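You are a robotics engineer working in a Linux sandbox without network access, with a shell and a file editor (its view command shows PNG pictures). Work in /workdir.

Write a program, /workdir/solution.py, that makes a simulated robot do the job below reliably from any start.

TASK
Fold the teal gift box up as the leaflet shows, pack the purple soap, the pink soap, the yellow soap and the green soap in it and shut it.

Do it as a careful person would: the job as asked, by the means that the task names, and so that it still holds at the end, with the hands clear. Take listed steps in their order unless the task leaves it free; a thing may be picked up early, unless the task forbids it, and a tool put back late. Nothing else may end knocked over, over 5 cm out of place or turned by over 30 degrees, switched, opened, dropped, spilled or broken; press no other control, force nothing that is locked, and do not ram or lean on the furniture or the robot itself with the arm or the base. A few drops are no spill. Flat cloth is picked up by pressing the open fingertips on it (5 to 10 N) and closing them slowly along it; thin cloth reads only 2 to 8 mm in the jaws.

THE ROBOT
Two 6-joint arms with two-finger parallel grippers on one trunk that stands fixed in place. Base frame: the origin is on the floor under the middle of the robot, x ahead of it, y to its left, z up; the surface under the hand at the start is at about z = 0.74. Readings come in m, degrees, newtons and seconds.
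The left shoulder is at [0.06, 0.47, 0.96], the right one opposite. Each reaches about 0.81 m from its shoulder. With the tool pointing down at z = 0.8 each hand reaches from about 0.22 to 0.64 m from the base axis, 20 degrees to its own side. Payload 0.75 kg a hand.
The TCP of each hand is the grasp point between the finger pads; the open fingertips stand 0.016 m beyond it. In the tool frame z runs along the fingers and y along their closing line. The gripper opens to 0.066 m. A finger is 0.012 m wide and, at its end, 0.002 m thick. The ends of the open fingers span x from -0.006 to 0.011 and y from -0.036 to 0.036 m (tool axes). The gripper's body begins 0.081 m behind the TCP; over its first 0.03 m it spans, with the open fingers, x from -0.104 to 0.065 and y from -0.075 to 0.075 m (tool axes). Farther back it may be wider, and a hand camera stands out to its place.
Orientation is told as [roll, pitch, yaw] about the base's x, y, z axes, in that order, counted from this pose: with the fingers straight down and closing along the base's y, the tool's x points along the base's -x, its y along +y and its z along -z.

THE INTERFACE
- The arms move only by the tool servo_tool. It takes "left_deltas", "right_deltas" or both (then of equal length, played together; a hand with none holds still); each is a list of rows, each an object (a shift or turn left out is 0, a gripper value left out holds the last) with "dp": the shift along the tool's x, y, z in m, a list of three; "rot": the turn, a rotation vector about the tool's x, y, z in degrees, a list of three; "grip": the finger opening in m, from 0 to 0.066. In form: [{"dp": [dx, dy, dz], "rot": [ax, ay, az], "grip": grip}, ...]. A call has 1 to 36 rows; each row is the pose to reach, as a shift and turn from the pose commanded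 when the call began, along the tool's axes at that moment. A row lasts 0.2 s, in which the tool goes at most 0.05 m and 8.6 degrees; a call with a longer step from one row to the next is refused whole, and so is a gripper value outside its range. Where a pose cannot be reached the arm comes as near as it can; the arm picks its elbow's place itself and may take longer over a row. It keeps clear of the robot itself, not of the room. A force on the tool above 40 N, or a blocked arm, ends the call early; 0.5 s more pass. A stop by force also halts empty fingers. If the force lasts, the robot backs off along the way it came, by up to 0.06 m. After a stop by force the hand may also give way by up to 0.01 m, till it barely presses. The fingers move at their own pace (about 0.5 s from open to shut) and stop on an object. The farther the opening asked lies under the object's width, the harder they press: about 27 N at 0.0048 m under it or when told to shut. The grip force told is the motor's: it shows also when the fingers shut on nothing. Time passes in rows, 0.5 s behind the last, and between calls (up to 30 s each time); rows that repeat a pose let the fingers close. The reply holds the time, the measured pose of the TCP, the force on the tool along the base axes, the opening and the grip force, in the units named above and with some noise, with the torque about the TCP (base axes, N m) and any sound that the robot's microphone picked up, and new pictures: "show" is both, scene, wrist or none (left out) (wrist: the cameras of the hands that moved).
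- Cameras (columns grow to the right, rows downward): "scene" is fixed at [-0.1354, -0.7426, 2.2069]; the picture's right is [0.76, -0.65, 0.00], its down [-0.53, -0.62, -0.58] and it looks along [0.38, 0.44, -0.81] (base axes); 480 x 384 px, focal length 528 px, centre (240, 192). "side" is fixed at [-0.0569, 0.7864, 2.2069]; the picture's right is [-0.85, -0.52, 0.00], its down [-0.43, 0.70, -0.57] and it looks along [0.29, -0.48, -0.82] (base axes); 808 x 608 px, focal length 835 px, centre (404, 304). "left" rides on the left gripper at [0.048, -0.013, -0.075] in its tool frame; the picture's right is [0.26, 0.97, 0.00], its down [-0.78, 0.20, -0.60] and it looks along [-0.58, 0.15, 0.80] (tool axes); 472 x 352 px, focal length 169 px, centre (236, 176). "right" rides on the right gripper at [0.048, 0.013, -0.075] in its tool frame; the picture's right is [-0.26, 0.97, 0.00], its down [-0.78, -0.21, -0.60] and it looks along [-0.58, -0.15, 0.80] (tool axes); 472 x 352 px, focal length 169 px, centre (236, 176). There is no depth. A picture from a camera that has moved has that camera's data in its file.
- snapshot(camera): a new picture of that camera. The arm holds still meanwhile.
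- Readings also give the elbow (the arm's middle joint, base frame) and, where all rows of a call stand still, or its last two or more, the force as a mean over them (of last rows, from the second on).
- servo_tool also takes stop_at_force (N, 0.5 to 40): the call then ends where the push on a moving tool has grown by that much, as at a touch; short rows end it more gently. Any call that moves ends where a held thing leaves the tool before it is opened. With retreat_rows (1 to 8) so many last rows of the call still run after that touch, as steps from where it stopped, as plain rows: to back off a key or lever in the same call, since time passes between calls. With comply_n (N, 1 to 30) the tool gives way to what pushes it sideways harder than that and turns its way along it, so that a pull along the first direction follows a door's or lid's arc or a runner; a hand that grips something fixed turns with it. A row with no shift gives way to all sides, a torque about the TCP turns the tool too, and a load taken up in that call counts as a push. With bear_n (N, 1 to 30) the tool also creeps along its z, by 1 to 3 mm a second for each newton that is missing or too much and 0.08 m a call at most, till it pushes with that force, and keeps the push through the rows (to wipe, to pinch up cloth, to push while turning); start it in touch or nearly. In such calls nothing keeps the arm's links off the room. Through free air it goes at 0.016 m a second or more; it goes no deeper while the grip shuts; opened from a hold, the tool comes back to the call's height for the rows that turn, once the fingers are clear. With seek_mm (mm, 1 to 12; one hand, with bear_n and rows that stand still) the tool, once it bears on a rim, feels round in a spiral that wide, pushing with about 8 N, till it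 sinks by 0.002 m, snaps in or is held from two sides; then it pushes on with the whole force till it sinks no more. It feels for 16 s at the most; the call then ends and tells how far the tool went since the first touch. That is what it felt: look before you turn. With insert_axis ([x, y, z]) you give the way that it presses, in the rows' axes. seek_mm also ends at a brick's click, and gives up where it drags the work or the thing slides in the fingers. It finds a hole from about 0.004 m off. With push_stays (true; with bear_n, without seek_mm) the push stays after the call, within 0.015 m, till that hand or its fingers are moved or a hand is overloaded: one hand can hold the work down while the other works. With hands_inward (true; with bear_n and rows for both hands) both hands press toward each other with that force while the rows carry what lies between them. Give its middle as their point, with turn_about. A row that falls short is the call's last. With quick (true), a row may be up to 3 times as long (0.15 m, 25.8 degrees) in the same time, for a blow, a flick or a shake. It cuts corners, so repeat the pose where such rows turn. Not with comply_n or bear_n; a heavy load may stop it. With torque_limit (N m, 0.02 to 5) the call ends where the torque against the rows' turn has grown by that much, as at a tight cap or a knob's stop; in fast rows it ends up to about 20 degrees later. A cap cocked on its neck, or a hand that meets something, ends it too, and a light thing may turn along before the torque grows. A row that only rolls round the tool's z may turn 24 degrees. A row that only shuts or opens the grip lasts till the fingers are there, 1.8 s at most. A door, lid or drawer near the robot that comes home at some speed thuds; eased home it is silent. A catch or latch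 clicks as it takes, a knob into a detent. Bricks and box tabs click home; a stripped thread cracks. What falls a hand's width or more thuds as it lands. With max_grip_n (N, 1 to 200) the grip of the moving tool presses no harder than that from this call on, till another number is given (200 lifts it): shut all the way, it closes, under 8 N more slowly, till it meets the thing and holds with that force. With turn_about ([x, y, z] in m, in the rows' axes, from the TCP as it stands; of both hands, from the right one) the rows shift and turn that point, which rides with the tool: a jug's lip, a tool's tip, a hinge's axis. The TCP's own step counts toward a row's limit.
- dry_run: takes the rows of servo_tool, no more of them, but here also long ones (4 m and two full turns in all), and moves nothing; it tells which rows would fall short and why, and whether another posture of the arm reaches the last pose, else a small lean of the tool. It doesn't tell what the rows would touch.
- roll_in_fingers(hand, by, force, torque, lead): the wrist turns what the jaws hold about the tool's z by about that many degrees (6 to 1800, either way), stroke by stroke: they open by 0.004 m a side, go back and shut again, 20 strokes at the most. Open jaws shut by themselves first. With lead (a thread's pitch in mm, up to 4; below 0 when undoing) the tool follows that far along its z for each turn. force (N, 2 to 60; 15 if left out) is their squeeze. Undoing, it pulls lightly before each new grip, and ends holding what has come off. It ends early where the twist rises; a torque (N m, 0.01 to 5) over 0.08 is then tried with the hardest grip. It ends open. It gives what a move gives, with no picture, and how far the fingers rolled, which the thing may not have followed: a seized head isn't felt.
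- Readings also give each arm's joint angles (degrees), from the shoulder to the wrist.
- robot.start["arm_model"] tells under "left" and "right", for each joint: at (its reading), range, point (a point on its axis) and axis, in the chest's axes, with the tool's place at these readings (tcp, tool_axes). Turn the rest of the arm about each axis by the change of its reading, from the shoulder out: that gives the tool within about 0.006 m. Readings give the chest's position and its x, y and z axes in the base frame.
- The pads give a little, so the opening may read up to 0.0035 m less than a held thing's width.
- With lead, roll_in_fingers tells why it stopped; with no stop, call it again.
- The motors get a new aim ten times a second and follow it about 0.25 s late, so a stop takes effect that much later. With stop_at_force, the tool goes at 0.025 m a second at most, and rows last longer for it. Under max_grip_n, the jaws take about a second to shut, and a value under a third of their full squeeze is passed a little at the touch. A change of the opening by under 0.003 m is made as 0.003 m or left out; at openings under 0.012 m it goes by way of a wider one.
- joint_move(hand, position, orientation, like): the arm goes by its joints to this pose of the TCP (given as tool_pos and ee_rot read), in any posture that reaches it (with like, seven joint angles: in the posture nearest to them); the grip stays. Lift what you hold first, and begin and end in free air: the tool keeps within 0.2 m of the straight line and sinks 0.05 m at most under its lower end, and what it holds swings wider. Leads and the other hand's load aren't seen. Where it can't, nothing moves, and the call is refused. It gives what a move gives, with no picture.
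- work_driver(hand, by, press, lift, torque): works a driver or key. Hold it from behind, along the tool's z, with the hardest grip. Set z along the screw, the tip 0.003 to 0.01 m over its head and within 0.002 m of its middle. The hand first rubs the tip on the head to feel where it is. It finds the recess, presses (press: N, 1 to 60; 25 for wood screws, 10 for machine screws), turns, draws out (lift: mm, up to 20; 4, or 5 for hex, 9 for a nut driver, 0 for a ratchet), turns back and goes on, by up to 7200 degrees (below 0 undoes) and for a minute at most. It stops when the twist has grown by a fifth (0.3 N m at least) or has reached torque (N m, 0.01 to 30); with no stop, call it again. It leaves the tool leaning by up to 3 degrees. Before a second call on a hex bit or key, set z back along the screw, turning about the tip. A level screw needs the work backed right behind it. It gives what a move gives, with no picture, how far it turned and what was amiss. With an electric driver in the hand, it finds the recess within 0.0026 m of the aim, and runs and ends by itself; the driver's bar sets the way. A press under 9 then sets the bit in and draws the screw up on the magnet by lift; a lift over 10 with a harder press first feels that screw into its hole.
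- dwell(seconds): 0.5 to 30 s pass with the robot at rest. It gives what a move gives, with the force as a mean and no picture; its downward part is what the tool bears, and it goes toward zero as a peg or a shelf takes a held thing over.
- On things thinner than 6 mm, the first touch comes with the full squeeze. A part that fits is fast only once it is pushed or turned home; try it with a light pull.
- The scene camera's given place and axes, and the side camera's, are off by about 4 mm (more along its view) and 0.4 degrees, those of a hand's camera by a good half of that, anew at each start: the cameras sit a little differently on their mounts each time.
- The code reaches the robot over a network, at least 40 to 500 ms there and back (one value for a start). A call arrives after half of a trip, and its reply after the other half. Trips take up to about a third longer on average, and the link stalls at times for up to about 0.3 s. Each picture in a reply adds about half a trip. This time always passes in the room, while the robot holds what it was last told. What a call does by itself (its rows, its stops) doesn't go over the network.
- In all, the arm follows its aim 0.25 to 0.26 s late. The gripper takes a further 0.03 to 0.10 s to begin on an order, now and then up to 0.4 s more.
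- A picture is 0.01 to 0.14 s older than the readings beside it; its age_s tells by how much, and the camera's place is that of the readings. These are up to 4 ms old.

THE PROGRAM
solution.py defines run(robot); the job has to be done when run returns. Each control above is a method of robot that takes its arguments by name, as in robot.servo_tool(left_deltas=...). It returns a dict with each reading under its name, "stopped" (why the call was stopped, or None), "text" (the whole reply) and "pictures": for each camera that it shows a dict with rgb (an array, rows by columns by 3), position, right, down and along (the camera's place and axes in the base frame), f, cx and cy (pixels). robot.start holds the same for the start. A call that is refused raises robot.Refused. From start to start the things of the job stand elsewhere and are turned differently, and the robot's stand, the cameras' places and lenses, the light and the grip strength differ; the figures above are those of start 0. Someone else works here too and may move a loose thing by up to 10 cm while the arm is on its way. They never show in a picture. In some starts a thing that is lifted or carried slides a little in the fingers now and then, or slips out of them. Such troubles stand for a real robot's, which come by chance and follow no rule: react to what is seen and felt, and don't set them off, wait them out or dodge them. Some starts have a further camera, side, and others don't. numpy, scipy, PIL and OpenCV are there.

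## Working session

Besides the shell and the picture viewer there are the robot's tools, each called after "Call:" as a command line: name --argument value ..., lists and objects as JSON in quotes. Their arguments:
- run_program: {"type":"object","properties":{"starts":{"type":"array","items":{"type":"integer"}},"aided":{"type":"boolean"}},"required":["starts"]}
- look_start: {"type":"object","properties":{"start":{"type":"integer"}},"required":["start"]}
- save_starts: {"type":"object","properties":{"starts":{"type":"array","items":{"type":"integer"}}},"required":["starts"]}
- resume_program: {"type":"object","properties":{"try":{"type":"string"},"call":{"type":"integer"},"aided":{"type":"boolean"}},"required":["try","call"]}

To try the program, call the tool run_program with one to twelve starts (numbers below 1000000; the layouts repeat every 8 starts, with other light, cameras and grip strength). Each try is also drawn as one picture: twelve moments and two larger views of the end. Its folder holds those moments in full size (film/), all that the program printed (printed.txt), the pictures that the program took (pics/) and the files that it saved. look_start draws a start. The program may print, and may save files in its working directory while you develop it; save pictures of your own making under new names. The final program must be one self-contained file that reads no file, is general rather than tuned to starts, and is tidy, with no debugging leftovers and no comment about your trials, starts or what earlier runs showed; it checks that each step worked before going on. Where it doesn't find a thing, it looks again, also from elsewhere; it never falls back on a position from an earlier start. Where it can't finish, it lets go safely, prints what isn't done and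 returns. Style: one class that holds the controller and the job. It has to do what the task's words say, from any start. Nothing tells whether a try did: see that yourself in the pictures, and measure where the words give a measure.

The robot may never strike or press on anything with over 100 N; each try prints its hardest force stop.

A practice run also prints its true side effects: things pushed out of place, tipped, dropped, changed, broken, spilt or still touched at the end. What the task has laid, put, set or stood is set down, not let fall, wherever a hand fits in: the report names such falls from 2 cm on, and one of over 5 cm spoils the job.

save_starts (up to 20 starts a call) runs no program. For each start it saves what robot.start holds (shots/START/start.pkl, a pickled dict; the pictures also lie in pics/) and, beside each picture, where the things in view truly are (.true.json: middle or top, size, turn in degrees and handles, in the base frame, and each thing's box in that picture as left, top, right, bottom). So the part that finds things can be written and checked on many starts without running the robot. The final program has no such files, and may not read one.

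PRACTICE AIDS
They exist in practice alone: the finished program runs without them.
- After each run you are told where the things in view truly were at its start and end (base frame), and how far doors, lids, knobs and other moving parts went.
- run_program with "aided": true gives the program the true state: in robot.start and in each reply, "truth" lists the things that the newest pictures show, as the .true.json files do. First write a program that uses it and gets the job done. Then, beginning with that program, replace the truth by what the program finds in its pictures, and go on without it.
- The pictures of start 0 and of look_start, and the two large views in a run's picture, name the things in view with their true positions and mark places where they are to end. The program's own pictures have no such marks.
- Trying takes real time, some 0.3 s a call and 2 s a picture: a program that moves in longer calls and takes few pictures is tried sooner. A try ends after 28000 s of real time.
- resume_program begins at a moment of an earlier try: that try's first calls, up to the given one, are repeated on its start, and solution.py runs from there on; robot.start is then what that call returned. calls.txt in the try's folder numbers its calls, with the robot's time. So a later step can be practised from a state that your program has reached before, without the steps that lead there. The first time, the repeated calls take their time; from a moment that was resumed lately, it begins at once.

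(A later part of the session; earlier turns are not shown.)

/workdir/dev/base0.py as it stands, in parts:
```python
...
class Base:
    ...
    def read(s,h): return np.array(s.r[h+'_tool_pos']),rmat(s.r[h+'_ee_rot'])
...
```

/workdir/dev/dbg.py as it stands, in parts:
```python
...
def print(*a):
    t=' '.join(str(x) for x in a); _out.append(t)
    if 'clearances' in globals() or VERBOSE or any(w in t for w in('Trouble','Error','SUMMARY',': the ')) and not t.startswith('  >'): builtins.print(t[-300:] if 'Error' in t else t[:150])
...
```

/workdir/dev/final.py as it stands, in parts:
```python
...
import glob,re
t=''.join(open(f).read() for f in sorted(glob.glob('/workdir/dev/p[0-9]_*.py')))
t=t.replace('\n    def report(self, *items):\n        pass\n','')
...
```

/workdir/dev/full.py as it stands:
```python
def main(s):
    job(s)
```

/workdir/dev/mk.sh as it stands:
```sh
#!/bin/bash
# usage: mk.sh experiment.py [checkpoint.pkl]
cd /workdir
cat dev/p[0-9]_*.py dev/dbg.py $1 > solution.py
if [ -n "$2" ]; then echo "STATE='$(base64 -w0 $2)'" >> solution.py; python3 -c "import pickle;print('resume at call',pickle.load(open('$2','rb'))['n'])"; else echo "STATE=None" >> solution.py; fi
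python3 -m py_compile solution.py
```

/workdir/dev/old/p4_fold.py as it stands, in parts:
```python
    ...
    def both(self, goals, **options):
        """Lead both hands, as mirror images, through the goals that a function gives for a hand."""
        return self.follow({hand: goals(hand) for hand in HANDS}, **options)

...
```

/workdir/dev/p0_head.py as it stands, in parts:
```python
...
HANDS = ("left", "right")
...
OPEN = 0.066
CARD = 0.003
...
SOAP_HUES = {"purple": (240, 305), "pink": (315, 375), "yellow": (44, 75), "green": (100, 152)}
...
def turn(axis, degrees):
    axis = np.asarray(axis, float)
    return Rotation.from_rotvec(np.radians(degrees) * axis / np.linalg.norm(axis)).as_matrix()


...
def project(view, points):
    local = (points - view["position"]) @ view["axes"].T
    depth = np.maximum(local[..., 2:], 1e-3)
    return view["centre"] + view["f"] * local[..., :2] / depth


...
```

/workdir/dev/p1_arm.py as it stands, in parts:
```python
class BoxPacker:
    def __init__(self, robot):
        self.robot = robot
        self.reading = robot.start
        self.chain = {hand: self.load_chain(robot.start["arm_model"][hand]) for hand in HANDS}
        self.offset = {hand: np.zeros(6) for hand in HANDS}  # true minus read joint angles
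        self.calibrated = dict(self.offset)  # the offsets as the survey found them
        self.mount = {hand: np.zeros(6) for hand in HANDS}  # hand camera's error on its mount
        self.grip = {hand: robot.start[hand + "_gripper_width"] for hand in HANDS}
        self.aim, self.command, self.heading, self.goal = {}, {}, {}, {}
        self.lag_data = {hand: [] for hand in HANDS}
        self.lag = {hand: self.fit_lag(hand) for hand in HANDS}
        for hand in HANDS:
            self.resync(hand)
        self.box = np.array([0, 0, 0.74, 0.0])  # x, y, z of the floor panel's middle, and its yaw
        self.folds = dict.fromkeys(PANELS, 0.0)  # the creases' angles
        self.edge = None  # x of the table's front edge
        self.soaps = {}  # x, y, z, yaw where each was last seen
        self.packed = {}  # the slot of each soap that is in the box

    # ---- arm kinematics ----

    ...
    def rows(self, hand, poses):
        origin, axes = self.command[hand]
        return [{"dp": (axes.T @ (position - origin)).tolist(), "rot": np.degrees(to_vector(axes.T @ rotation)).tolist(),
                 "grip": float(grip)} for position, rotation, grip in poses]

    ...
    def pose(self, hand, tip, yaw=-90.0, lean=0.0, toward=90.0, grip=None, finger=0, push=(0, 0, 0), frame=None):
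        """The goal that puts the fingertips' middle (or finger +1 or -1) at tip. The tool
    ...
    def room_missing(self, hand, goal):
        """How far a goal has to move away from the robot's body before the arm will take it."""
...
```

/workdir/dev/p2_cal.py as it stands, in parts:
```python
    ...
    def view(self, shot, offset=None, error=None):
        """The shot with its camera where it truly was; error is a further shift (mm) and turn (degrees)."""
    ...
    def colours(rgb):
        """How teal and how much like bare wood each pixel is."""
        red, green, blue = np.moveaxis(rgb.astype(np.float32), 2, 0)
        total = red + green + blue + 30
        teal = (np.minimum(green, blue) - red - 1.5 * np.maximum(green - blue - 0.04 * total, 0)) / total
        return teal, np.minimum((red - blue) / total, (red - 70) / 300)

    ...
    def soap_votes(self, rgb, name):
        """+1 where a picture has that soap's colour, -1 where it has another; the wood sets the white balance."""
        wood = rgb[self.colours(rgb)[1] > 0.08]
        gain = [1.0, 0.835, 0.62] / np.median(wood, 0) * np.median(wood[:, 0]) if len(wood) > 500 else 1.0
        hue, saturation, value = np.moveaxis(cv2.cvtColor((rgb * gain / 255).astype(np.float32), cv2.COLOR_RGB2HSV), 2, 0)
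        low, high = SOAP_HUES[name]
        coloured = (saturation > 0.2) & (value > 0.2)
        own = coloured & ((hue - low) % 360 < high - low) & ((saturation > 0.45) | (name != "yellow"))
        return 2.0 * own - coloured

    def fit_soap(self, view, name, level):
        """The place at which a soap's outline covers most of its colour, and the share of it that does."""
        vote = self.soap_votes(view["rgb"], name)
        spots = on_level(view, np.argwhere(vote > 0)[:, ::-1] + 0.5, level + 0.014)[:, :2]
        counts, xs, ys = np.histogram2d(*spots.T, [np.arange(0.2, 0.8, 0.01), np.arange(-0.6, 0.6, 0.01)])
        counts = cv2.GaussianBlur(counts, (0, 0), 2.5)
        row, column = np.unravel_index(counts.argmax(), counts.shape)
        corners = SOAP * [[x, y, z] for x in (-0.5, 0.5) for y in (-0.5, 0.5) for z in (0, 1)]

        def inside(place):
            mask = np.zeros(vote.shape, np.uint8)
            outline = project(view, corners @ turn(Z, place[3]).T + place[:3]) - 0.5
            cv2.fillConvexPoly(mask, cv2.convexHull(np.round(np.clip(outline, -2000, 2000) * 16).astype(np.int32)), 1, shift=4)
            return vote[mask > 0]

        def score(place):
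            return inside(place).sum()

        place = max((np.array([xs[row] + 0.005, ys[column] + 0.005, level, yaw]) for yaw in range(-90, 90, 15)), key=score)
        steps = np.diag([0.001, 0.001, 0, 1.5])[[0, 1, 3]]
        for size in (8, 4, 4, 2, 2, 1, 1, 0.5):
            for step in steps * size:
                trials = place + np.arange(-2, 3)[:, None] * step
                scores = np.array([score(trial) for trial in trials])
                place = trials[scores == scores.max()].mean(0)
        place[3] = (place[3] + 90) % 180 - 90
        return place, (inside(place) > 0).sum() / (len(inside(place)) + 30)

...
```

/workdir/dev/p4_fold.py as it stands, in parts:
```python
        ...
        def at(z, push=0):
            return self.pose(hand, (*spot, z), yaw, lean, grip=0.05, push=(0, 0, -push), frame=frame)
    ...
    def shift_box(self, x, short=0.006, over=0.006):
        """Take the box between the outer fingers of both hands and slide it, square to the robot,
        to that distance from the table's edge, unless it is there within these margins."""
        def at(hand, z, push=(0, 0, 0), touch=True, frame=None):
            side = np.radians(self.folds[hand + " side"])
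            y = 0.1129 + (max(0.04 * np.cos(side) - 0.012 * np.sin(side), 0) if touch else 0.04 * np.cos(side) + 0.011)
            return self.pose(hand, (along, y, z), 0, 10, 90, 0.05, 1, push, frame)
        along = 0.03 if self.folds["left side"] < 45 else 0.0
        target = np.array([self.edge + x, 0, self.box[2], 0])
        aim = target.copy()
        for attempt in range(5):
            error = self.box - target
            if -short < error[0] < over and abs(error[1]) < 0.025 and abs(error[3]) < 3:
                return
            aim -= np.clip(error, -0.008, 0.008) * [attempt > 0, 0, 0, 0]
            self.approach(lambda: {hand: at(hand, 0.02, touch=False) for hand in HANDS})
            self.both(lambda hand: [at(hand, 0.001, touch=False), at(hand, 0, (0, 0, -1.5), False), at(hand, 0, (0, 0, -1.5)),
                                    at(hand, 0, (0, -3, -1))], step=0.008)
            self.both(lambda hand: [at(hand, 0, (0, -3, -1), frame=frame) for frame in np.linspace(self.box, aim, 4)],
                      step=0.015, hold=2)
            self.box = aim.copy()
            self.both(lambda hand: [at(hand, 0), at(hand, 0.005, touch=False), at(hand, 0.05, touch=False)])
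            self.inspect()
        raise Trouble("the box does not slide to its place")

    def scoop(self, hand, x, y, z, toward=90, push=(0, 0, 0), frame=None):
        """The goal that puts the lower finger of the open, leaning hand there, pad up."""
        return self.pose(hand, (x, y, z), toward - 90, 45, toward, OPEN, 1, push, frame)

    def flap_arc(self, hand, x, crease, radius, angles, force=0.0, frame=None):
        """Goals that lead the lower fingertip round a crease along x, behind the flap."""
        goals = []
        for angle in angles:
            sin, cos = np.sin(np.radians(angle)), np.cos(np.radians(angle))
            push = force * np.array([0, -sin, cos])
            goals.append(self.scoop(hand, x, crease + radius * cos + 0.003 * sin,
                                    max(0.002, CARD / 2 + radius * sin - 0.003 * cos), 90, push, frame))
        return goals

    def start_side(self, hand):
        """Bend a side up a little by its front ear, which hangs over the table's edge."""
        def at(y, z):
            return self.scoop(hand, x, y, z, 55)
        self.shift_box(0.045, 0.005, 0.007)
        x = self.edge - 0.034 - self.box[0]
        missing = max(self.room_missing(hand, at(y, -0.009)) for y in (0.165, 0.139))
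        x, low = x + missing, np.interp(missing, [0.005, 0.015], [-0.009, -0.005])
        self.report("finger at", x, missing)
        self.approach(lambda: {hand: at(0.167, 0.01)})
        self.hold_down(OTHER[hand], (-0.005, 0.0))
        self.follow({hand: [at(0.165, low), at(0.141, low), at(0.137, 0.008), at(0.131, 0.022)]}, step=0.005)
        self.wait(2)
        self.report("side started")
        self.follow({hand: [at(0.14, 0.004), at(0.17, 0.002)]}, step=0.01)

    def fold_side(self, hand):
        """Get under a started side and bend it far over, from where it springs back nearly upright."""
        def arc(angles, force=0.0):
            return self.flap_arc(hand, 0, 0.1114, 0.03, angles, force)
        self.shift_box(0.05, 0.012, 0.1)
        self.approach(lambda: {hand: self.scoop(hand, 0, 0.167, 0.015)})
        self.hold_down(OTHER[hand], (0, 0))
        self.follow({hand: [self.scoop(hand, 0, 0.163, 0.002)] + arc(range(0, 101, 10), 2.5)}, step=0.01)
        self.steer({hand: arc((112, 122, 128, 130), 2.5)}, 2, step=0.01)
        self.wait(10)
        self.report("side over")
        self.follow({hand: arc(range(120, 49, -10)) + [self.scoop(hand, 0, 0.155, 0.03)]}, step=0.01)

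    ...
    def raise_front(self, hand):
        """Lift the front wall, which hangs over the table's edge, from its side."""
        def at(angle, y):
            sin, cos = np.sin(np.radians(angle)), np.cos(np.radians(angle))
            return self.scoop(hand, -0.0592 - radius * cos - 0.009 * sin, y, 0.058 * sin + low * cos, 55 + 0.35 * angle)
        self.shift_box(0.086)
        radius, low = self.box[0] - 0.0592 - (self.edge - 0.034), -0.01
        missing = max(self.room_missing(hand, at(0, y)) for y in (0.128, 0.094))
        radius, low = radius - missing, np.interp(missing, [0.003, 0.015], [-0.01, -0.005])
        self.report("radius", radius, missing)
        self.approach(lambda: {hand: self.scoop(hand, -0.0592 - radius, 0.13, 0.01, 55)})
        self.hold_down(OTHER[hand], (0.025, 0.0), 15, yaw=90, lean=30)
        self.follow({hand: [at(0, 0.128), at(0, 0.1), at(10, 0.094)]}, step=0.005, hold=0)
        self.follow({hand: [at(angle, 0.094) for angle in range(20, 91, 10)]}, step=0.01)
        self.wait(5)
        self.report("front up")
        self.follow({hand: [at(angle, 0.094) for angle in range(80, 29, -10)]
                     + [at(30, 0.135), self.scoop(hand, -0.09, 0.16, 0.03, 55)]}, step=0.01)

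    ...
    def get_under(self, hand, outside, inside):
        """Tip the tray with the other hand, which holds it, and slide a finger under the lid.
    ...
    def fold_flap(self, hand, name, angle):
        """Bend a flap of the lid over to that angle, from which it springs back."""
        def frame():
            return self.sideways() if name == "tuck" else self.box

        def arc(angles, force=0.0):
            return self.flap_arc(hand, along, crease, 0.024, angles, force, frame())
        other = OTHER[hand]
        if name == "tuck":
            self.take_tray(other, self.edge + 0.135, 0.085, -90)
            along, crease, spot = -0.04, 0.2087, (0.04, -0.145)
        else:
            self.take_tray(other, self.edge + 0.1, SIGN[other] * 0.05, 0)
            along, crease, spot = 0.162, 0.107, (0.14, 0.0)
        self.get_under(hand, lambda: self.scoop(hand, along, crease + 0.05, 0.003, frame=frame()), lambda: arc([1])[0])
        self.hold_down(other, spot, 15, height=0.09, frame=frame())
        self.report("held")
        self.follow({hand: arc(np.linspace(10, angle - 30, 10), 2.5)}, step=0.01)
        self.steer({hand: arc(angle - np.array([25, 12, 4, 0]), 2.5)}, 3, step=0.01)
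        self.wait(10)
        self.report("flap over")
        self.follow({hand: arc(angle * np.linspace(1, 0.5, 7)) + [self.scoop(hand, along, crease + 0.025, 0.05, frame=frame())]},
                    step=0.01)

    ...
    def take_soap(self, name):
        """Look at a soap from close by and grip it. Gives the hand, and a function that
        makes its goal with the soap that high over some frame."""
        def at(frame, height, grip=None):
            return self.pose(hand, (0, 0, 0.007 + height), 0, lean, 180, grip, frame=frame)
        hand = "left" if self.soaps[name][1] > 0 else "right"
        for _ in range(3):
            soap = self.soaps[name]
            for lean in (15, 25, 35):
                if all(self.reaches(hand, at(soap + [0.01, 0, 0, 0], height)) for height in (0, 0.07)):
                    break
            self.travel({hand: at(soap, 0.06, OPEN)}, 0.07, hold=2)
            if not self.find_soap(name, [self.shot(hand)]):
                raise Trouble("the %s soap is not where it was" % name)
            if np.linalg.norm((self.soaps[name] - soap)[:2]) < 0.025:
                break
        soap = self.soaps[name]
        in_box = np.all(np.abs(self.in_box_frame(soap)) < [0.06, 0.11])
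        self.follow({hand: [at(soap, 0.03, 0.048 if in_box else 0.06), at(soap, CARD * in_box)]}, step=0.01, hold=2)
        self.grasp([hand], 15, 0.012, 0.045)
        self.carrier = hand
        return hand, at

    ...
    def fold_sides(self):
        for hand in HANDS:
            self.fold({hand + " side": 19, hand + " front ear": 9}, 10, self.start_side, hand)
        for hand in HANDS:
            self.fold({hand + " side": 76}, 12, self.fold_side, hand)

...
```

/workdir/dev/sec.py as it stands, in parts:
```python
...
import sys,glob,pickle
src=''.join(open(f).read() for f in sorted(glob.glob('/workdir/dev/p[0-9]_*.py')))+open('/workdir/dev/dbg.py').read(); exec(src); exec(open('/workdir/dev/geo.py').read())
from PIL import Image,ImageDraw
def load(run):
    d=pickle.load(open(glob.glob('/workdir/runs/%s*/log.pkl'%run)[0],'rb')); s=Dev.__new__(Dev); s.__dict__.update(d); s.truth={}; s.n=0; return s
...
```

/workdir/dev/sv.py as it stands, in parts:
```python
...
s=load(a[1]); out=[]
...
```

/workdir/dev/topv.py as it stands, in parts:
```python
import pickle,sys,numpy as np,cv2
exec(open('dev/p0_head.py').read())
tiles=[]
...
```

View /tmp/v.png

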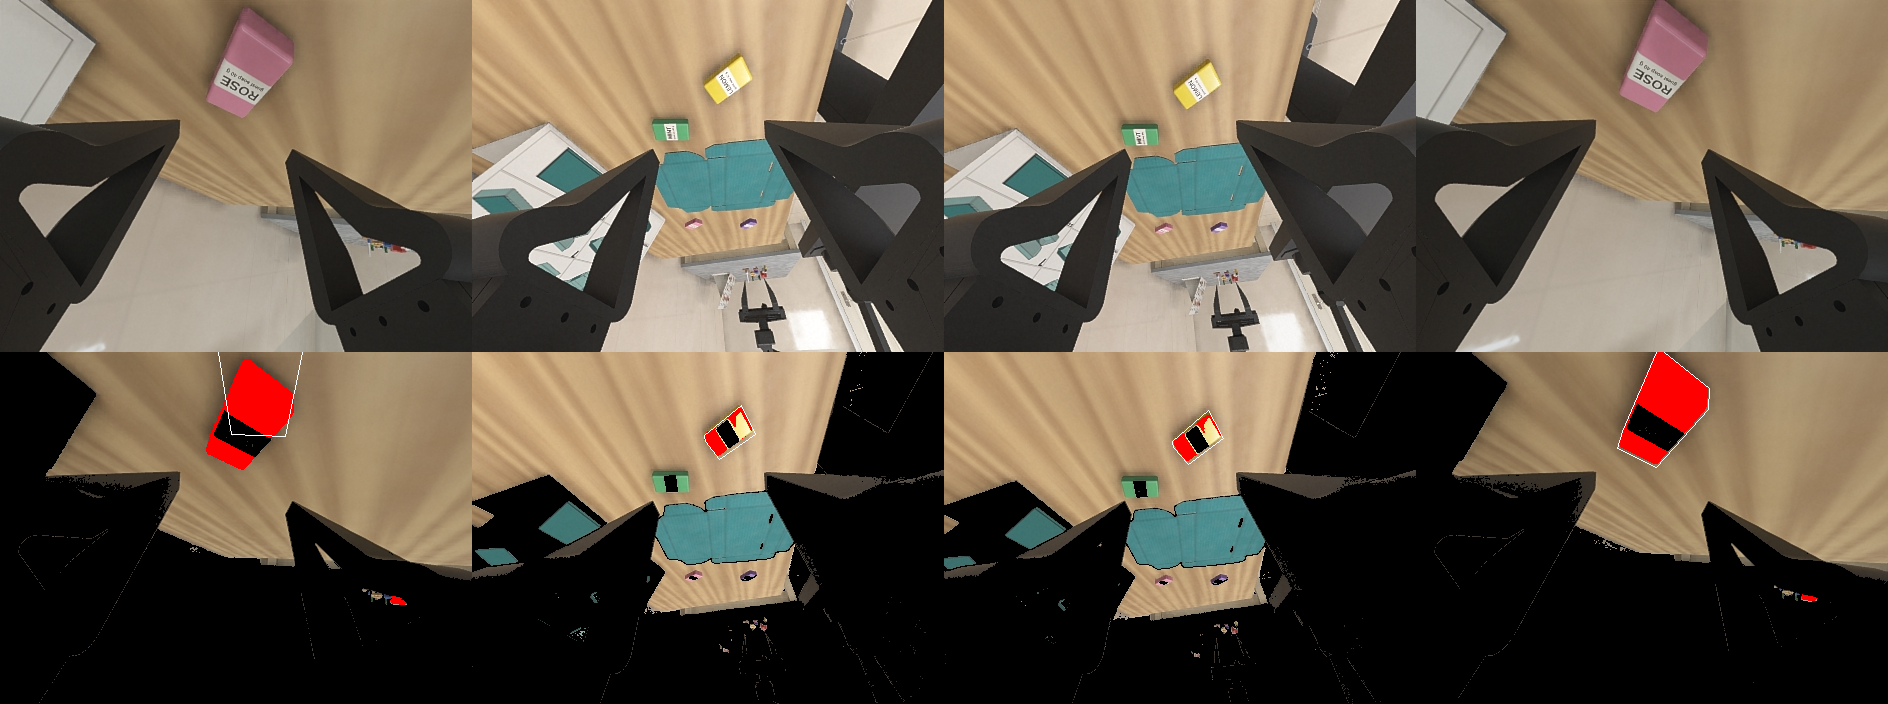

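```bash
cd /workdir && cat > /tmp/a.py <<'E'
import sys; a=sys.argv; sys.argv=['x']; __name__='lg'; exec(open('/workdir/dev/sec.py').read())
P=builtins.print
for run in ['063_start0','063_start1','063_start2','063_start3','061_start4','059_start4']:
    try: s=load(run)
    except Exception as e: P(e); continue
    for name in SOAP_HUES:
        best=None; rows=[]
        for sh in s.shots:
            t=sh['truth'].get(name+' soap')
            if not t or sh['camera'] not in HANDS or t['n']<sh['n']-1: continue
            s.offset=sh['offset']; v=s.view(sh); td=s.tdelta
            pl=np.r_[np.array(t['centre'])+td[:3]]; R=turn(Z,t['yaw'])
            pts=np.array([[x,y,.009] for x in(-.022,-.018,.018,.022) for y in (-.008,0,.008)])@R.T+pl
            if np.linalg.norm(v['position']-pl)>.3: continue
            px=project(v,pts).astype(int)
            if (px<0).any() or (px>=sh['rgb'].shape[1::-1]).any(): continue
            rgb=sh['rgb']; wood=rgb[s.colours(rgb)[1]>.08]
            gain=[1.0, 0.835, 0.62] / np.median(wood, 0) * np.median(wood[:, 0])
            c=rgb[px[:,1],px[:,0]]
            h=cv2.cvtColor((c[None]*gain/255).astype(np.float32),cv2.COLOR_RGB2HSV)[0]
            hw=cv2.cvtColor((wood[None]*gain/255).astype(np.float32),cv2.COLOR_RGB2HSV)[0]
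            rows.append((sh['n'],np.median(c,0),np.median(h,0),h[:,1].min(),np.percentile(hw[:,0],[1,50,99]),np.percentile(hw[:,1],[1,50,99]),np.median(wood,0)))
        if rows and name in('yellow','purple'):
            for r in rows[:2]: P(run,name,*[np.round(x,2) for x in r])
E
python3 /tmp/a.py
```

```text
063_start0 purple 4 [149. 128. 114.] [32.01  0.32  0.61] 0.03 [30.11 33.15 37.  ] [0.29 0.38 0.44] [158. 134.  99.]
063_start0 purple 7 [163.5 139.5 107.5] [38.5   0.38  0.65] 0.06 [30.5  33.51 37.25] [0.28 0.38 0.42] [153. 129.  96.]
063_start0 yellow 5 [194.  166.5 133.5] [37.3   0.31  0.76] 0.04 [31.34 34.31 51.38] [0.26 0.38 0.57] [181. 150. 113.]
063_start0 yellow 9 [43.5 42.5 38. ] [42.89  0.12  0.17] 0.08 [30.96 34.33 43.49] [0.29 0.38 0.69] [177. 148. 114.]
063_start1 purple 104 [98.5 74.5 82.5] [272.45   0.36   0.44] 0.08 [30.22 34.9  50.74] [0.18 0.38 0.44] [146. 116.  84.]
063_start1 purple 172 [94.  68.5 79. ] [274.6    0.36   0.42] 0.07 [27.71 32.27 39.07] [0.18 0.38 0.43] [150. 122.  87.]
063_start1 yellow 7 [159. 136.  65.] [33.13  0.42  0.62] 0.02 [28.32 32.65 51.42] [0.18 0.37 0.75] [163. 134.  94.]
063_start1 yellow 9 [131.5 107.5  59. ] [38.9   0.44  0.52] 0.03 [30.46 34.04 52.71] [0.23 0.37 0.73] [161. 132.  95.]
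063_start2 purple 4 [176.5 145.5 114. ] [31.79  0.35  0.69] 0.06 [27.85 32.91 44.15] [0.23 0.38 0.46] [185. 155. 113.]
063_start2 purple 7 [176.  150.5 161.5] [273.87   0.26   0.73] 0.02 [29.31 33.69 44.37] [0.22 0.38 0.48] [195. 161. 117.]
063_start2 yellow 7 [153. 119.  87.] [30.42  0.4   0.6 ] 0.0 [29.06 33.92 53.21] [0.2  0.36 0.71] [203. 165. 120.]
063_start2 yellow 9 [136.5 108.5  68.5] [33.    0.39  0.54] 0.04 [28.84 32.84 52.55] [0.23 0.38 0.71] [193. 160. 119.]
063_start3 purple 4 [229.  200.  200.5] [32.91  0.29  0.91] 0.02 [27.46 34.06 40.69] [0.27 0.38 0.44] [222. 188. 141.]
063_start3 purple 13 [171.  147.5 125. ] [29.27  0.23  0.67] 0.04 [27.2  33.32 39.37] [0.27 0.38 0.44] [201. 171. 127.]
063_start3 yellow 7 [136.  109.   76.5] [32.73  0.42  0.53] 0.02 [28.28 33.2  52.17] [0.22 0.36 0.72] [194. 161. 116.]
063_start3 yellow 101 [185.  162.5  67.5] [39.77  0.54  0.73] 0.03 [29.91 33.78 52.48] [0.24 0.37 0.74] [199. 165. 121.]
061_start4 purple 314 [157.5 130.  112.5] [31.63  0.29  0.63] 0.08 [28.3  33.38 38.08] [0.28 0.38 0.44] [202. 171. 130.]
061_start4 purple 318 [145.  117.5  93. ] [32.02  0.39  0.58] 0.08 [29.76 34.51 38.98] [0.28 0.38 0.43] [200. 168. 129.]
061_start4 yellow 287 [82.  68.5 37. ] [45.41  0.14  0.32] 0.08 [31.15 34.69 45.11] [0.26 0.38 0.48] [157. 127.  95.]
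061_start4 yellow 333 [111.5  89.5  59.5] [34.81  0.38  0.44] 0.06 [30.44 33.94 51.73] [0.23 0.37 0.77] [144. 115.  82.]
059_start4 purple 30 [193. 161. 132.] [38.    0.22  0.76] 0.05 [30.37 34.92 42.13] [0.26 0.37 0.43] [184. 152. 118.]
059_start4 purple 119 [187. 167. 154.] [37.58  0.22  0.74] 0.04 [30.7  34.99 39.68] [0.28 0.38 0.44] [173. 143. 111.]
059_start4 yellow 81 [155.  127.   89.5] [40.92  0.39  0.61] 0.05 [30.21 34.42 50.29] [0.2  0.38 0.7 ] [150. 121.  89.]
059_start4 yellow 107 [33.  32.5 30. ] [62.32  0.09  0.13] 0.04 [31.33 34.79 39.16] [0.28 0.38 0.44] [155. 125.  93.]
```

```bash
cd /workdir && cat > /tmp/a.py <<'E'
import sys; a=sys.argv; sys.argv=['x']; __name__='lg'; exec(open('/workdir/dev/sec.py').read())
P=builtins.print
s=load('063_start0')
for n in (14,41):
    sh=[x for x in s.shots if x['n']==n][0]; rgb=sh['rgb']
    wood=rgb[s.colours(rgb)[1]>.08]
    gain=[1.0, 0.835, 0.62] / np.median(wood, 0) * np.median(wood[:, 0])
    h=cv2.cvtColor((rgb*gain/255).astype(np.float32),cv2.COLOR_RGB2HSV)
    P(gain)
    for y,x in((68,268),(72,272),(75,274),(88,242),(92,246),(80,255),(110,256),(60,240),(30,320),(100,300)): P(rgb[y,x],h[y,x].round(2))
    hw=h[s.colours(rgb)[1]>.08]; P(np.histogram(hw[:,0],np.arange(26,62,2))[0])
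E
python3 /tmp/a.py
```

```text
[1.    1.001 0.987]
[253 239 157] [51.58  0.39  0.99]
[255 243 179] [50.99  0.31  1.  ]
[252 244 190] [52.78  0.26  0.99]
[243 221  86] [51.73  0.65  0.95]
[242 220  88] [51.58  0.64  0.95]
[255 253 249] [48.63  0.04  1.  ]
[206 174 136] [33.39  0.35  0.81]
[182 150 116] [31.69  0.37  0.71]
[215 185 147] [34.41  0.33  0.84]
[201 169 132] [32.99  0.35  0.79]
[   15    67  4822 24732 21210  4080   208   111   120    70    66    96   555    64    18     9     7]
[1.     1.0053 0.9866]
[201 178  95] [47.66  0.53  0.79]
[168 143 108] [36.33  0.37  0.66]
[174 149 118] [34.77  0.33  0.68]
[222 209 142] [51.29  0.37  0.87]
[236 229 204] [50.    0.15  0.93]
[235 226 189] [50.35  0.21  0.92]
[184 157 122] [35.33  0.35  0.72]
[178 148 116] [32.42  0.36  0.7 ]
[199 173 138] [36.05  0.32  0.78]
[188 160 127] [34.02  0.33  0.74]
[   21    35  1734 21381 22404 10160   452   139   139    82    64    88   486   157     1     5     4]
```

```bash
cd /workdir && python3 - <<'E'
import re
def sub(f,a,b):
    t=open(f).read(); assert t.count(a)==1,(f,a,t.count(a)); open(f,'w').write(t.replace(a,b))
sub('dev/p0_head.py',"        self.packed = {}  # the slot of each soap that is in the box\n","        self.packed = {}  # the slot of each soap that is in the box\n        self.carrier = None  # the hand that holds a soap\n")
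f='dev/p2_cal.py'
sub(f,"""((saturation > 0.45) | (name != "yellow"))""","""((saturation > 0.45) | (value > 0.8) | (name != "yellow"))""")
sub(f,"""        place = max((np.array([xs[row] + 0.005, ys[column] + 0.005, level, yaw]) for yaw in range(-90, 90, 15)), key=score)
""","""        shifts = np.arange(-0.015, 0.03, 0.01)
        place = max((np.array([xs[row] + x, ys[column] + y, level, yaw])
                     for x in shifts for y in shifts for yaw in range(-90, 90, 15)), key=score)
""")
f='dev/p4_fold.py'
sub(f,"""        def at(hand, z, push=(0, 0, 0), touch=True, frame=None):
            side = np.radians(self.folds[hand + " side"])
            y = 0.1129 + (max(0.04 * np.cos(side) - 0.012 * np.sin(side), 0) if touch else 0.04 * np.cos(side) + 0.011)
            return self.pose(hand, (along, y, z), 0, 10, 90, 0.05, 1, push, frame)
""","""        def at(hand, z, squeeze=0.0, down=0.0, touch=True, frame=None):
            side = np.radians(self.folds[hand + " side"])
            y = 0.1129 + (max(0.04 * np.cos(side) - 0.01 * np.sin(side), 0) if touch else 0.04 * np.cos(side) + 0.008)
            if self.folds[hand + " side"] > 10:
                z, down = z + 0.005, 0.0
            return self.pose(hand, (along, y, z), 0, 10, 90, 0.05, 1, (0, -squeeze, -down), frame)
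""")
sub(f,"""            self.both(lambda hand: [at(hand, 0.001, touch=False), at(hand, 0, (0, 0, -1.5), False), at(hand, 0, (0, 0, -1.5)),
                                    at(hand, 0, (0, -3, -1))], step=0.008)
            self.both(lambda hand: [at(hand, 0, (0, -3, -1), frame=frame) for frame in np.linspace(self.box, aim, 4)],
                      step=0.015, hold=2)
""","""            self.both(lambda hand: [at(hand, 0.001, touch=False), at(hand, 0, 0, 1.5, False), at(hand, 0, 0, 1), at(hand, 0, 3, 1)],
                      step=0.008)
            self.both(lambda hand: [at(hand, 0, 3, 1, frame=frame) for frame in np.linspace(self.box, aim, 4)], step=0.015, hold=2)
""")
sub(f,"""    def flap_arc(self""","""    def edge_scoop(self, hand, x, y, z, roll=25):
        \"\"\"A steeper scoop for use beyond the table's edge, rolled to keep the hand off the robot's body.\"\"\"
        return self.pose(hand, (x, y, z), roll - 15, 38, 75, OPEN, 1)

    def flap_arc(self""")
sub(f,"max(0.002, CARD / 2 + radius * sin - 0.003 * cos)","max(0.004, CARD / 2 + radius * sin - 0.003 * cos)")
sub(f,"""            return self.scoop(hand, x, y, z, 55)
        self.shift_box(0.045, 0.005, 0.007)
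        x = self.edge - 0.034 - self.box[0]
        missing = max(self.room_missing(hand, at(y, -0.009)) for y in (0.165, 0.139))
        x, low = x + missing, np.interp(missing, [0.005, 0.015], [-0.009, -0.005])
""","""            return self.edge_scoop(hand, x, y, z)
        self.shift_box(0.045, 0.005, 0.007)
        x = self.edge - 0.03 - self.box[0]
        missing = max(self.room_missing(hand, at(y, -0.008)) for y in (0.165, 0.142))
        x += min(missing, 0.01)
""")
sub(f,"[at(0.165, low), at(0.141, low), at(0.137, 0.008), at(0.131, 0.022)]","[at(0.165, -0.008), at(0.143, -0.008), at(0.137, 0.008), at(0.131, 0.022)]")
sub(f,"[at(0.14, 0.004), at(0.17, 0.002)]","[at(0.14, 0.005), at(0.17, 0.005)]")
sub(f,"self.scoop(hand, 0, 0.163, 0.002)] + arc(range(0, 101, 10), 2.5)","self.scoop(hand, 0, 0.163, 0.004)] + arc(range(10, 101, 10), 2.5)")
sub(f,"""            return self.scoop(hand, -0.0592 - radius * cos - 0.009 * sin, y, 0.058 * sin + low * cos, 55 + 0.35 * angle)
        self.shift_box(0.086)
        radius, low = self.box[0] - 0.0592 - (self.edge - 0.034), -0.01
        missing = max(self.room_missing(hand, at(0, y)) for y in (0.128, 0.094))
        radius, low = radius - missing, np.interp(missing, [0.003, 0.015], [-0.01, -0.005])
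""","""            return self.edge_scoop(hand, -0.0592 - radius * cos - 0.009 * sin, y, 0.058 * sin - 0.009 * cos, 25 * cos)
        self.shift_box(0.086)
        radius = self.box[0] - 0.0592 - (self.edge - 0.03)
        missing = max(self.room_missing(hand, at(0, y)) for y in (0.128, 0.094))
        radius -= min(missing, 0.01)
""")
sub(f,"self.scoop(hand, -0.0592 - radius, 0.13, 0.01, 55)","self.edge_scoop(hand, -0.0592 - radius, 0.13, 0.01)")
sub(f,"self.scoop(hand, -0.09, 0.16, 0.03, 55)","self.edge_scoop(hand, -0.09, 0.16, 0.03)")
sub(f,"""self.get_under(hand, lambda: self.scoop(hand, along, crease + 0.05, 0.003, frame=frame()), lambda: arc([1])[0])""",
"""self.get_under(hand, lambda: self.scoop(hand, along, crease + 0.05, 0.006, frame=frame()),
                       lambda: self.scoop(hand, along, crease + 0.018, 0.005, frame=frame()))""")
sub(f,"arc(np.linspace(10, angle - 30, 10), 2.5)","arc(np.linspace(30, angle - 30, 9), 2.5)")
sub(f,"""        def at(frame, height, grip=None):
            return self.pose(hand, (0, 0, 0.007 + height), 0, lean, 180, grip, frame=frame)
""","""        def at(frame, height, grip=None, back=0.0):
            return self.pose(hand, (-back, 0, 0.007 + height), 0, lean, 180, grip, frame=frame)
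""")
sub(f,"at(soap, 0.06, OPEN)}","at(soap, 0.06, OPEN, (lean - 15) / 1000)}")
sub(f,"""{hand + " side": 19, hand + " front ear": 9}, 10,""","""{hand + " side": 20, hand + " front ear": 8}, 8,""")
E
python3 dev/sv.py 063_start0 16:pink,14:yellow,30:yellow,24:pink; cat dev/e24.py; dev/mk.sh dev/e24.py runs/004_start5/ck_cal.pkl && python3 dev/dry.py | cut -c1-170; cat dev/geo.py
```

```text
16 pink [ 0.577   0.159   0.7418 61.5   ] 0.577484125622104
14 yellow [ 0.389  -0.28    0.7418 21.75  ] 0.3556313993174061
30 yellow [ 0.3905 -0.2807  0.7418 24.    ] 0.3314917127071823
24 pink [ 0.5765  0.1585  0.7418 60.    ] 0.7119420068676078
def main(s):
    if s.dry:
        s.box=np.array([.38,.04,.74,31]); s.edge=.246; s.folds=dict.fromkeys(PANELS,0.); s.packed={}
        s.soaps={n:np.array([*p,.74,a]) for n,p,a in(('purple',(.305,.28),5),('pink',(.61,.29),-33),('yellow',(.30,-.25),-40),('green',(.616,-.274),40))}
        s.find_soaps=lambda n:s.rise_to(s.over_side); s.in_box_frame0=s.in_box_frame
        ps=s.pack_soap
        def pk(n,slot): ps(n,slot); s.soaps[n]=s.box+[.004,slot,0,0]
        pk.__name__='pk'; s.pack_soap=pk
    job(s)
resume at call 8
  !! call 20 travel approach {'left stand': 1}
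  !! call 23 start_side attempt {'left stand': -6}
  !! call 26 rise_to attempt {'right finger/base': 9}
  !! call 30 travel approach {'right stand': 1}
  !! call 33 start_side attempt {'right stand': -6}
  !! call 36 rise_to attempt {'left finger/base': 8}
  !! call 48 rise_to attempt {'right finger/base': 9}
  !! call 60 rise_to attempt {'left finger/base': 8}
  !! call 68 travel approach {'left stand': 8}
  !! call 77 travel approach {'right stand': 8}
  !! call 88 travel approach {'left stand': 1}
  !! call 91 hold_down raise_front {'right body/right side': 4}
  !! call 92 raise_front attempt {'left stand': -7}
  !! call 96 rise_to attempt {'right finger/base': 9}
  !! call 109 travel roll_front {'left stand': 9}
  !! call 110 roll_front lock_front {'left j6': 20}
  !! call 128 travel approach {'hands': 9}
  !! call 135 rise_to attempt {'left finger/top': 8, 'right finger/top': 9}
  !! call 143 get_under fold_flap {'right j6': 15}
  !! call 156 rise_to attempt {'right finger/lid': 9}
  !! call 163 get_under fold_flap {'left j6': 15}
  !! call 176 rise_to attempt {'left finger/lid': 10}
  !! call 196 rise_to attempt {'left finger/lid': 8}
  !! call 213 rise_to attempt {'left finger/top': 8}
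  !! call 218 take_tray move_tray {'left body/left wing': 1}
  !! call 236 take_soap pack_soap {'left j6': 19}
  !! call 277 steer shut_lid {'right body/tuck': 2}
  !! call 278 steer shut_lid {'right body/lid': 1}
  !! call 279 steer shut_lid {'right body/left wing': 2}
  !! call 280 shut_lid attempt {'right body/tuck': 2}
  !! call 294 rise_to attempt {'right finger/lid': 7}
dry: calls 294 time 941
# dev only: collision model of the hands
from scipy.spatial import cKDTree
def _box(x,y,z,d=.008):
    g=[np.linspace(a,b,max(2,int(abs(b-a)/d)+1)) for a,b in (x,y,z)]
    P=np.stack(np.meshgrid(*g,indexing='ij'),-1); m=np.ones(P.shape[:3],bool); m[1:-1,1:-1,1:-1]=False
    return P[m]
def finger_pts(w):
    out=[]
    for z in np.r_[np.arange(.016,-.054,-.003),-.06,-.07,-.08]:
        t=min(.016-z,.07); x0,x1=-.004-t*.29,.007+t*.2; y0,y1=t*.11,.002+t*.36
        for sg in(1,-1): out.append(_box((x0,x1),(sg*(w/2+y0),sg*(w/2+y1)),(z,z),.005))
    return np.vstack(out)
BODY=np.vstack([_box((-.025,.025),(-.075,.075),(-.111,-.081)),_box((-.104,-.06),(-.025,.025),(-.135,-.081)),_box((-.07,0),(-.02,.02),(-.16,-.115)),
   _box((.035,.065),(-.03,.03),(-.10,-.072)),_box((0,.05),(-.02,.02),(-.11,-.085)),_box((-.03,.03),(-.035,.035),(-.22,-.111))])
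_FC={}
def hand_pts(s,h,joints,w):
    at,tool,pts,_=s.links(h,joints); k=round(w,3)
    if k not in _FC: _FC[k]=finger_pts(k)
    return at+_FC[k]@tool.T, at+BODY@tool.T, pts
def clearances(s,state):
    H={h:hand_pts(s,h,*state[h]) for h in HANDS}; out={}
    out['hands']=cKDTree(np.vstack(H['left'][:2])).query(np.vstack(H['right'][:2]))[0].min()
    for h in HANDS:
        A=np.vstack(hand_pts(s,h,state[h][0],.066)[:2]); out[h+' stand']=np.hypot(np.maximum(A[:,0]-.16,0),np.maximum(A[:,2]-.83,0)).min()-.019
        out[h+' table']=H[h][1][:,2].min()-s.box[2]
        out[h+' j6']=abs(state[h][0][4])/1000
    return out
def _panel_pts():
    out={}
    for n,(_,_,_,o) in PANELS.items():
        o=np.array(o); g=np.stack(np.meshgrid(np.arange(o[:,0].min(),o[:,0].max()+.001,.0055),np.arange(o[:,1].min(),o[:,1].max()+.001,.0055)),-1).reshape(-1,2)
        g=np.array([p for p in g if cv2.pointPolygonTest((o*1000).astype(np.float32),tuple(p*1000),True)>-1]+list(o)); out[n]=np.c_[g,np.full(len(g),CARD/2)]
    return out
PP=_panel_pts()
_cl=clearances
def clearances(s,state,free=()):
    out=_cl(s,state); T=panel_poses(s.folds); A,o=s.box_frame()
    names=np.concatenate([[n]*len(p) for n,p in PP.items()]); P=np.vstack([p@T[n][0].T+T[n][1] for n,p in PP.items()])@A.T+o
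    tree=cKDTree(P)
    for h in HANDS:
        d,i=tree.query(hand_pts(s,h,*state[h])[1]); out[h+' body/'+names[i[d.argmin()]]]=d.min()
        if h in free:
            d,i=tree.query(hand_pts(s,h,*state[h])[0]); out[h+' finger/'+names[i[d.argmin()]]]=d.min()+.007
    return outTraceback (most recent call last):
  File "<stdin>", line 4, in <module>
  File "<stdin>", line 3, in sub
AssertionError: ('dev/p0_head.py', '        self.packed = {}  # the slot of each soap that is in the box\n', 0)
```

```bash
cd /workdir && cat > dev/ed.py <<'E'
import glob
def sub(a,b):
    fs=[f for f in sorted(glob.glob('/workdir/dev/p[0-9]_*.py'))+['/workdir/dev/dbg.py'] if a in open(f).read()]
    n=sum(open(f).read().count(a) for f in fs)
    if n!=1: print('FAILED',n,repr(a[:80])); return
    t=open(fs[0]).read(); open(fs[0],'w').write(t.replace(a,b))
E
cd dev && python3 - <<'E'
from ed import sub
sub("        self.packed = {}  # the slot of each soap that is in the box\n","        self.packed = {}  # the slot of each soap that is in the box\n        self.carrier = None  # the hand that holds a soap\n")
sub("""((saturation > 0.45) | (name != "yellow"))""","""((saturation > 0.45) | (value > 0.8) | (name != "yellow"))""")
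sub("""        place = max((np.array([xs[row] + 0.005, ys[column] + 0.005, level, yaw]) for yaw in range(-90, 90, 15)), key=score)
""","""        shifts = np.arange(-0.015, 0.03, 0.01)
        place = max((np.array([xs[row] + x, ys[column] + y, level, yaw])
                     for x in shifts for y in shifts for yaw in range(-90, 90, 15)), key=score)
""")
sub("""        def at(hand, z, push=(0, 0, 0), touch=True, frame=None):
            side = np.radians(self.folds[hand + " side"])
            y = 0.1129 + (max(0.04 * np.cos(side) - 0.012 * np.sin(side), 0) if touch else 0.04 * np.cos(side) + 0.011)
            return self.pose(hand, (along, y, z), 0, 10, 90, 0.05, 1, push, frame)
""","""        def at(hand, z, squeeze=0.0, down=0.0, touch=True, frame=None):
            side = np.radians(self.folds[hand + " side"])
            y = 0.1129 + (max(0.04 * np.cos(side) - 0.01 * np.sin(side), 0) if touch else 0.04 * np.cos(side) + 0.008)
            if self.folds[hand + " side"] > 10:
                z, down = z + 0.005, 0.0
            return self.pose(hand, (along, y, z), 0, 10, 90, 0.05, 1, (0, -squeeze, -down), frame)
""")
sub("""            self.both(lambda hand: [at(hand, 0.001, touch=False), at(hand, 0, (0, 0, -1.5), False), at(hand, 0, (0, 0, -1.5)),
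                                    at(hand, 0, (0, -3, -1))], step=0.008)
            self.both(lambda hand: [at(hand, 0, (0, -3, -1), frame=frame) for frame in np.linspace(self.box, aim, 4)],
                      step=0.015, hold=2)
""","""            self.both(lambda hand: [at(hand, 0.001, touch=False), at(hand, 0, 0, 1.5, False), at(hand, 0, 0, 1), at(hand, 0, 3, 1)],
                      step=0.008)
            self.both(lambda hand: [at(hand, 0, 3, 1, frame=frame) for frame in np.linspace(self.box, aim, 4)], step=0.015, hold=2)
""")
sub("""    def flap_arc(self""","""    def edge_scoop(self, hand, x, y, z, roll=25):
        \"\"\"A steeper scoop for use beyond the table's edge, rolled to keep the hand off the robot's body.\"\"\"
        return self.pose(hand, (x, y, z), roll - 15, 38, 75, OPEN, 1)

    def flap_arc(self""")
sub("max(0.002, CARD / 2 + radius * sin - 0.003 * cos)","max(0.004, CARD / 2 + radius * sin - 0.003 * cos)")
sub("""            return self.scoop(hand, x, y, z, 55)
        self.shift_box(0.045, 0.005, 0.007)
        x = self.edge - 0.034 - self.box[0]
        missing = max(self.room_missing(hand, at(y, -0.009)) for y in (0.165, 0.139))
        x, low = x + missing, np.interp(missing, [0.005, 0.015], [-0.009, -0.005])
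""","""            return self.edge_scoop(hand, x, y, z)
        self.shift_box(0.045, 0.005, 0.007)
        x = self.edge - 0.03 - self.box[0]
        missing = max(self.room_missing(hand, at(y, -0.008)) for y in (0.165, 0.142))
        x += min(missing, 0.01)
""")
sub("[at(0.165, low), at(0.141, low), at(0.137, 0.008), at(0.131, 0.022)]","[at(0.165, -0.008), at(0.143, -0.008), at(0.137, 0.008), at(0.131, 0.022)]")
sub("[at(0.14, 0.004), at(0.17, 0.002)]","[at(0.14, 0.005), at(0.17, 0.005)]")
sub("self.scoop(hand, 0, 0.163, 0.002)] + arc(range(0, 101, 10), 2.5)","self.scoop(hand, 0, 0.163, 0.004)] + arc(range(10, 101, 10), 2.5)")
sub("""            return self.scoop(hand, -0.0592 - radius * cos - 0.009 * sin, y, 0.058 * sin + low * cos, 55 + 0.35 * angle)
        self.shift_box(0.086)
        radius, low = self.box[0] - 0.0592 - (self.edge - 0.034), -0.01
        missing = max(self.room_missing(hand, at(0, y)) for y in (0.128, 0.094))
        radius, low = radius - missing, np.interp(missing, [0.003, 0.015], [-0.01, -0.005])
""","""            return self.edge_scoop(hand, -0.0592 - radius * cos - 0.009 * sin, y, 0.058 * sin - 0.009 * cos, 25 * cos)
        self.shift_box(0.086)
        radius = self.box[0] - 0.0592 - (self.edge - 0.03)
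        missing = max(self.room_missing(hand, at(0, y)) for y in (0.128, 0.094))
        radius -= min(missing, 0.01)
""")
sub("self.scoop(hand, -0.0592 - radius, 0.13, 0.01, 55)","self.edge_scoop(hand, -0.0592 - radius, 0.13, 0.01)")
sub("self.scoop(hand, -0.09, 0.16, 0.03, 55)","self.edge_scoop(hand, -0.09, 0.16, 0.03)")
sub("""self.get_under(hand, lambda: self.scoop(hand, along, crease + 0.05, 0.003, frame=frame()), lambda: arc([1])[0])""",
"""self.get_under(hand, lambda: self.scoop(hand, along, crease + 0.05, 0.006, frame=frame()),
                       lambda: self.scoop(hand, along, crease + 0.018, 0.005, frame=frame()))""")
sub("arc(np.linspace(10, angle - 30, 10), 2.5)","arc(np.linspace(30, angle - 30, 9), 2.5)")
sub("""        def at(frame, height, grip=None):
            return self.pose(hand, (0, 0, 0.007 + height), 0, lean, 180, grip, frame=frame)
""","""        def at(frame, height, grip=None, back=0.0):
            return self.pose(hand, (-back, 0, 0.007 + height), 0, lean, 180, grip, frame=frame)
""")
sub("at(soap, 0.06, OPEN)}","at(soap, 0.06, OPEN, (lean - 15) / 1000)}")
sub("""{hand + " side": 19, hand + " front ear": 9}, 10,""","""{hand + " side": 20, hand + " front ear": 8}, 8,""")
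E
cd ..; python3 dev/sv.py 063_start0 16:pink,14:yellow,30:yellow,24:pink; dev/mk.sh dev/e24.py runs/004_start5/ck_cal.pkl && python3 dev/dry.py | cut -c1-170 | head -20
```

```text
16 pink [ 0.6025  0.184   0.7418 29.25  ] 0.7295587010824313
14 yellow [ 0.39   -0.28    0.7418 21.75  ] 0.5692099932478055
30 yellow [ 0.3895 -0.279   0.7418 21.75  ] 0.5623249299719888
24 pink [ 0.6025  0.1835  0.7418 30.75  ] 0.7284986514833683
resume at call 8
  !! call 20 travel approach {'left stand': -7}
  !! call 23 start_side attempt {'left stand': -9}
  !! call 26 rise_to attempt {'right finger/base': 9}
  !! call 30 travel approach {'right stand': -7}
  !! call 33 start_side attempt {'right stand': -9}
  !! call 36 rise_to attempt {'left finger/base': 8}
  !! call 48 rise_to attempt {'right finger/base': 9}
  !! call 60 rise_to attempt {'left finger/base': 8}
  !! call 68 travel approach {'left stand': 7}
  !! call 77 travel approach {'right stand': 7}
  !! call 88 travel approach {'left stand': -7}
  !! call 91 hold_down raise_front {'right body/right side': 4}
  !! call 92 raise_front attempt {'left stand': -10}
  !! call 96 rise_to attempt {'right finger/base': 9}
  !! call 109 travel roll_front {'left stand': 9}
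  !! call 110 roll_front lock_front {'left j6': 20}
  !! call 128 travel approach {'hands': 9}
  !! call 135 rise_to attempt {'left finger/top': 8, 'right finger/top': 9}
  !! call 143 get_under fold_flap {'right j6': 15}
  !! call 156 rise_to attempt {'right finger/lid': 9}
```

```bash
cd /workdir/dev && python3 - <<'E'
from ed import sub
sub("""{hand + " side": 20, hand + " front ear": 8}, 8,""","""{hand + " side": 20, hand + " front ear": 6}, 8,""")
E
cd .. && dev/mk.sh dev/full.py
```

```text
(no output)
```

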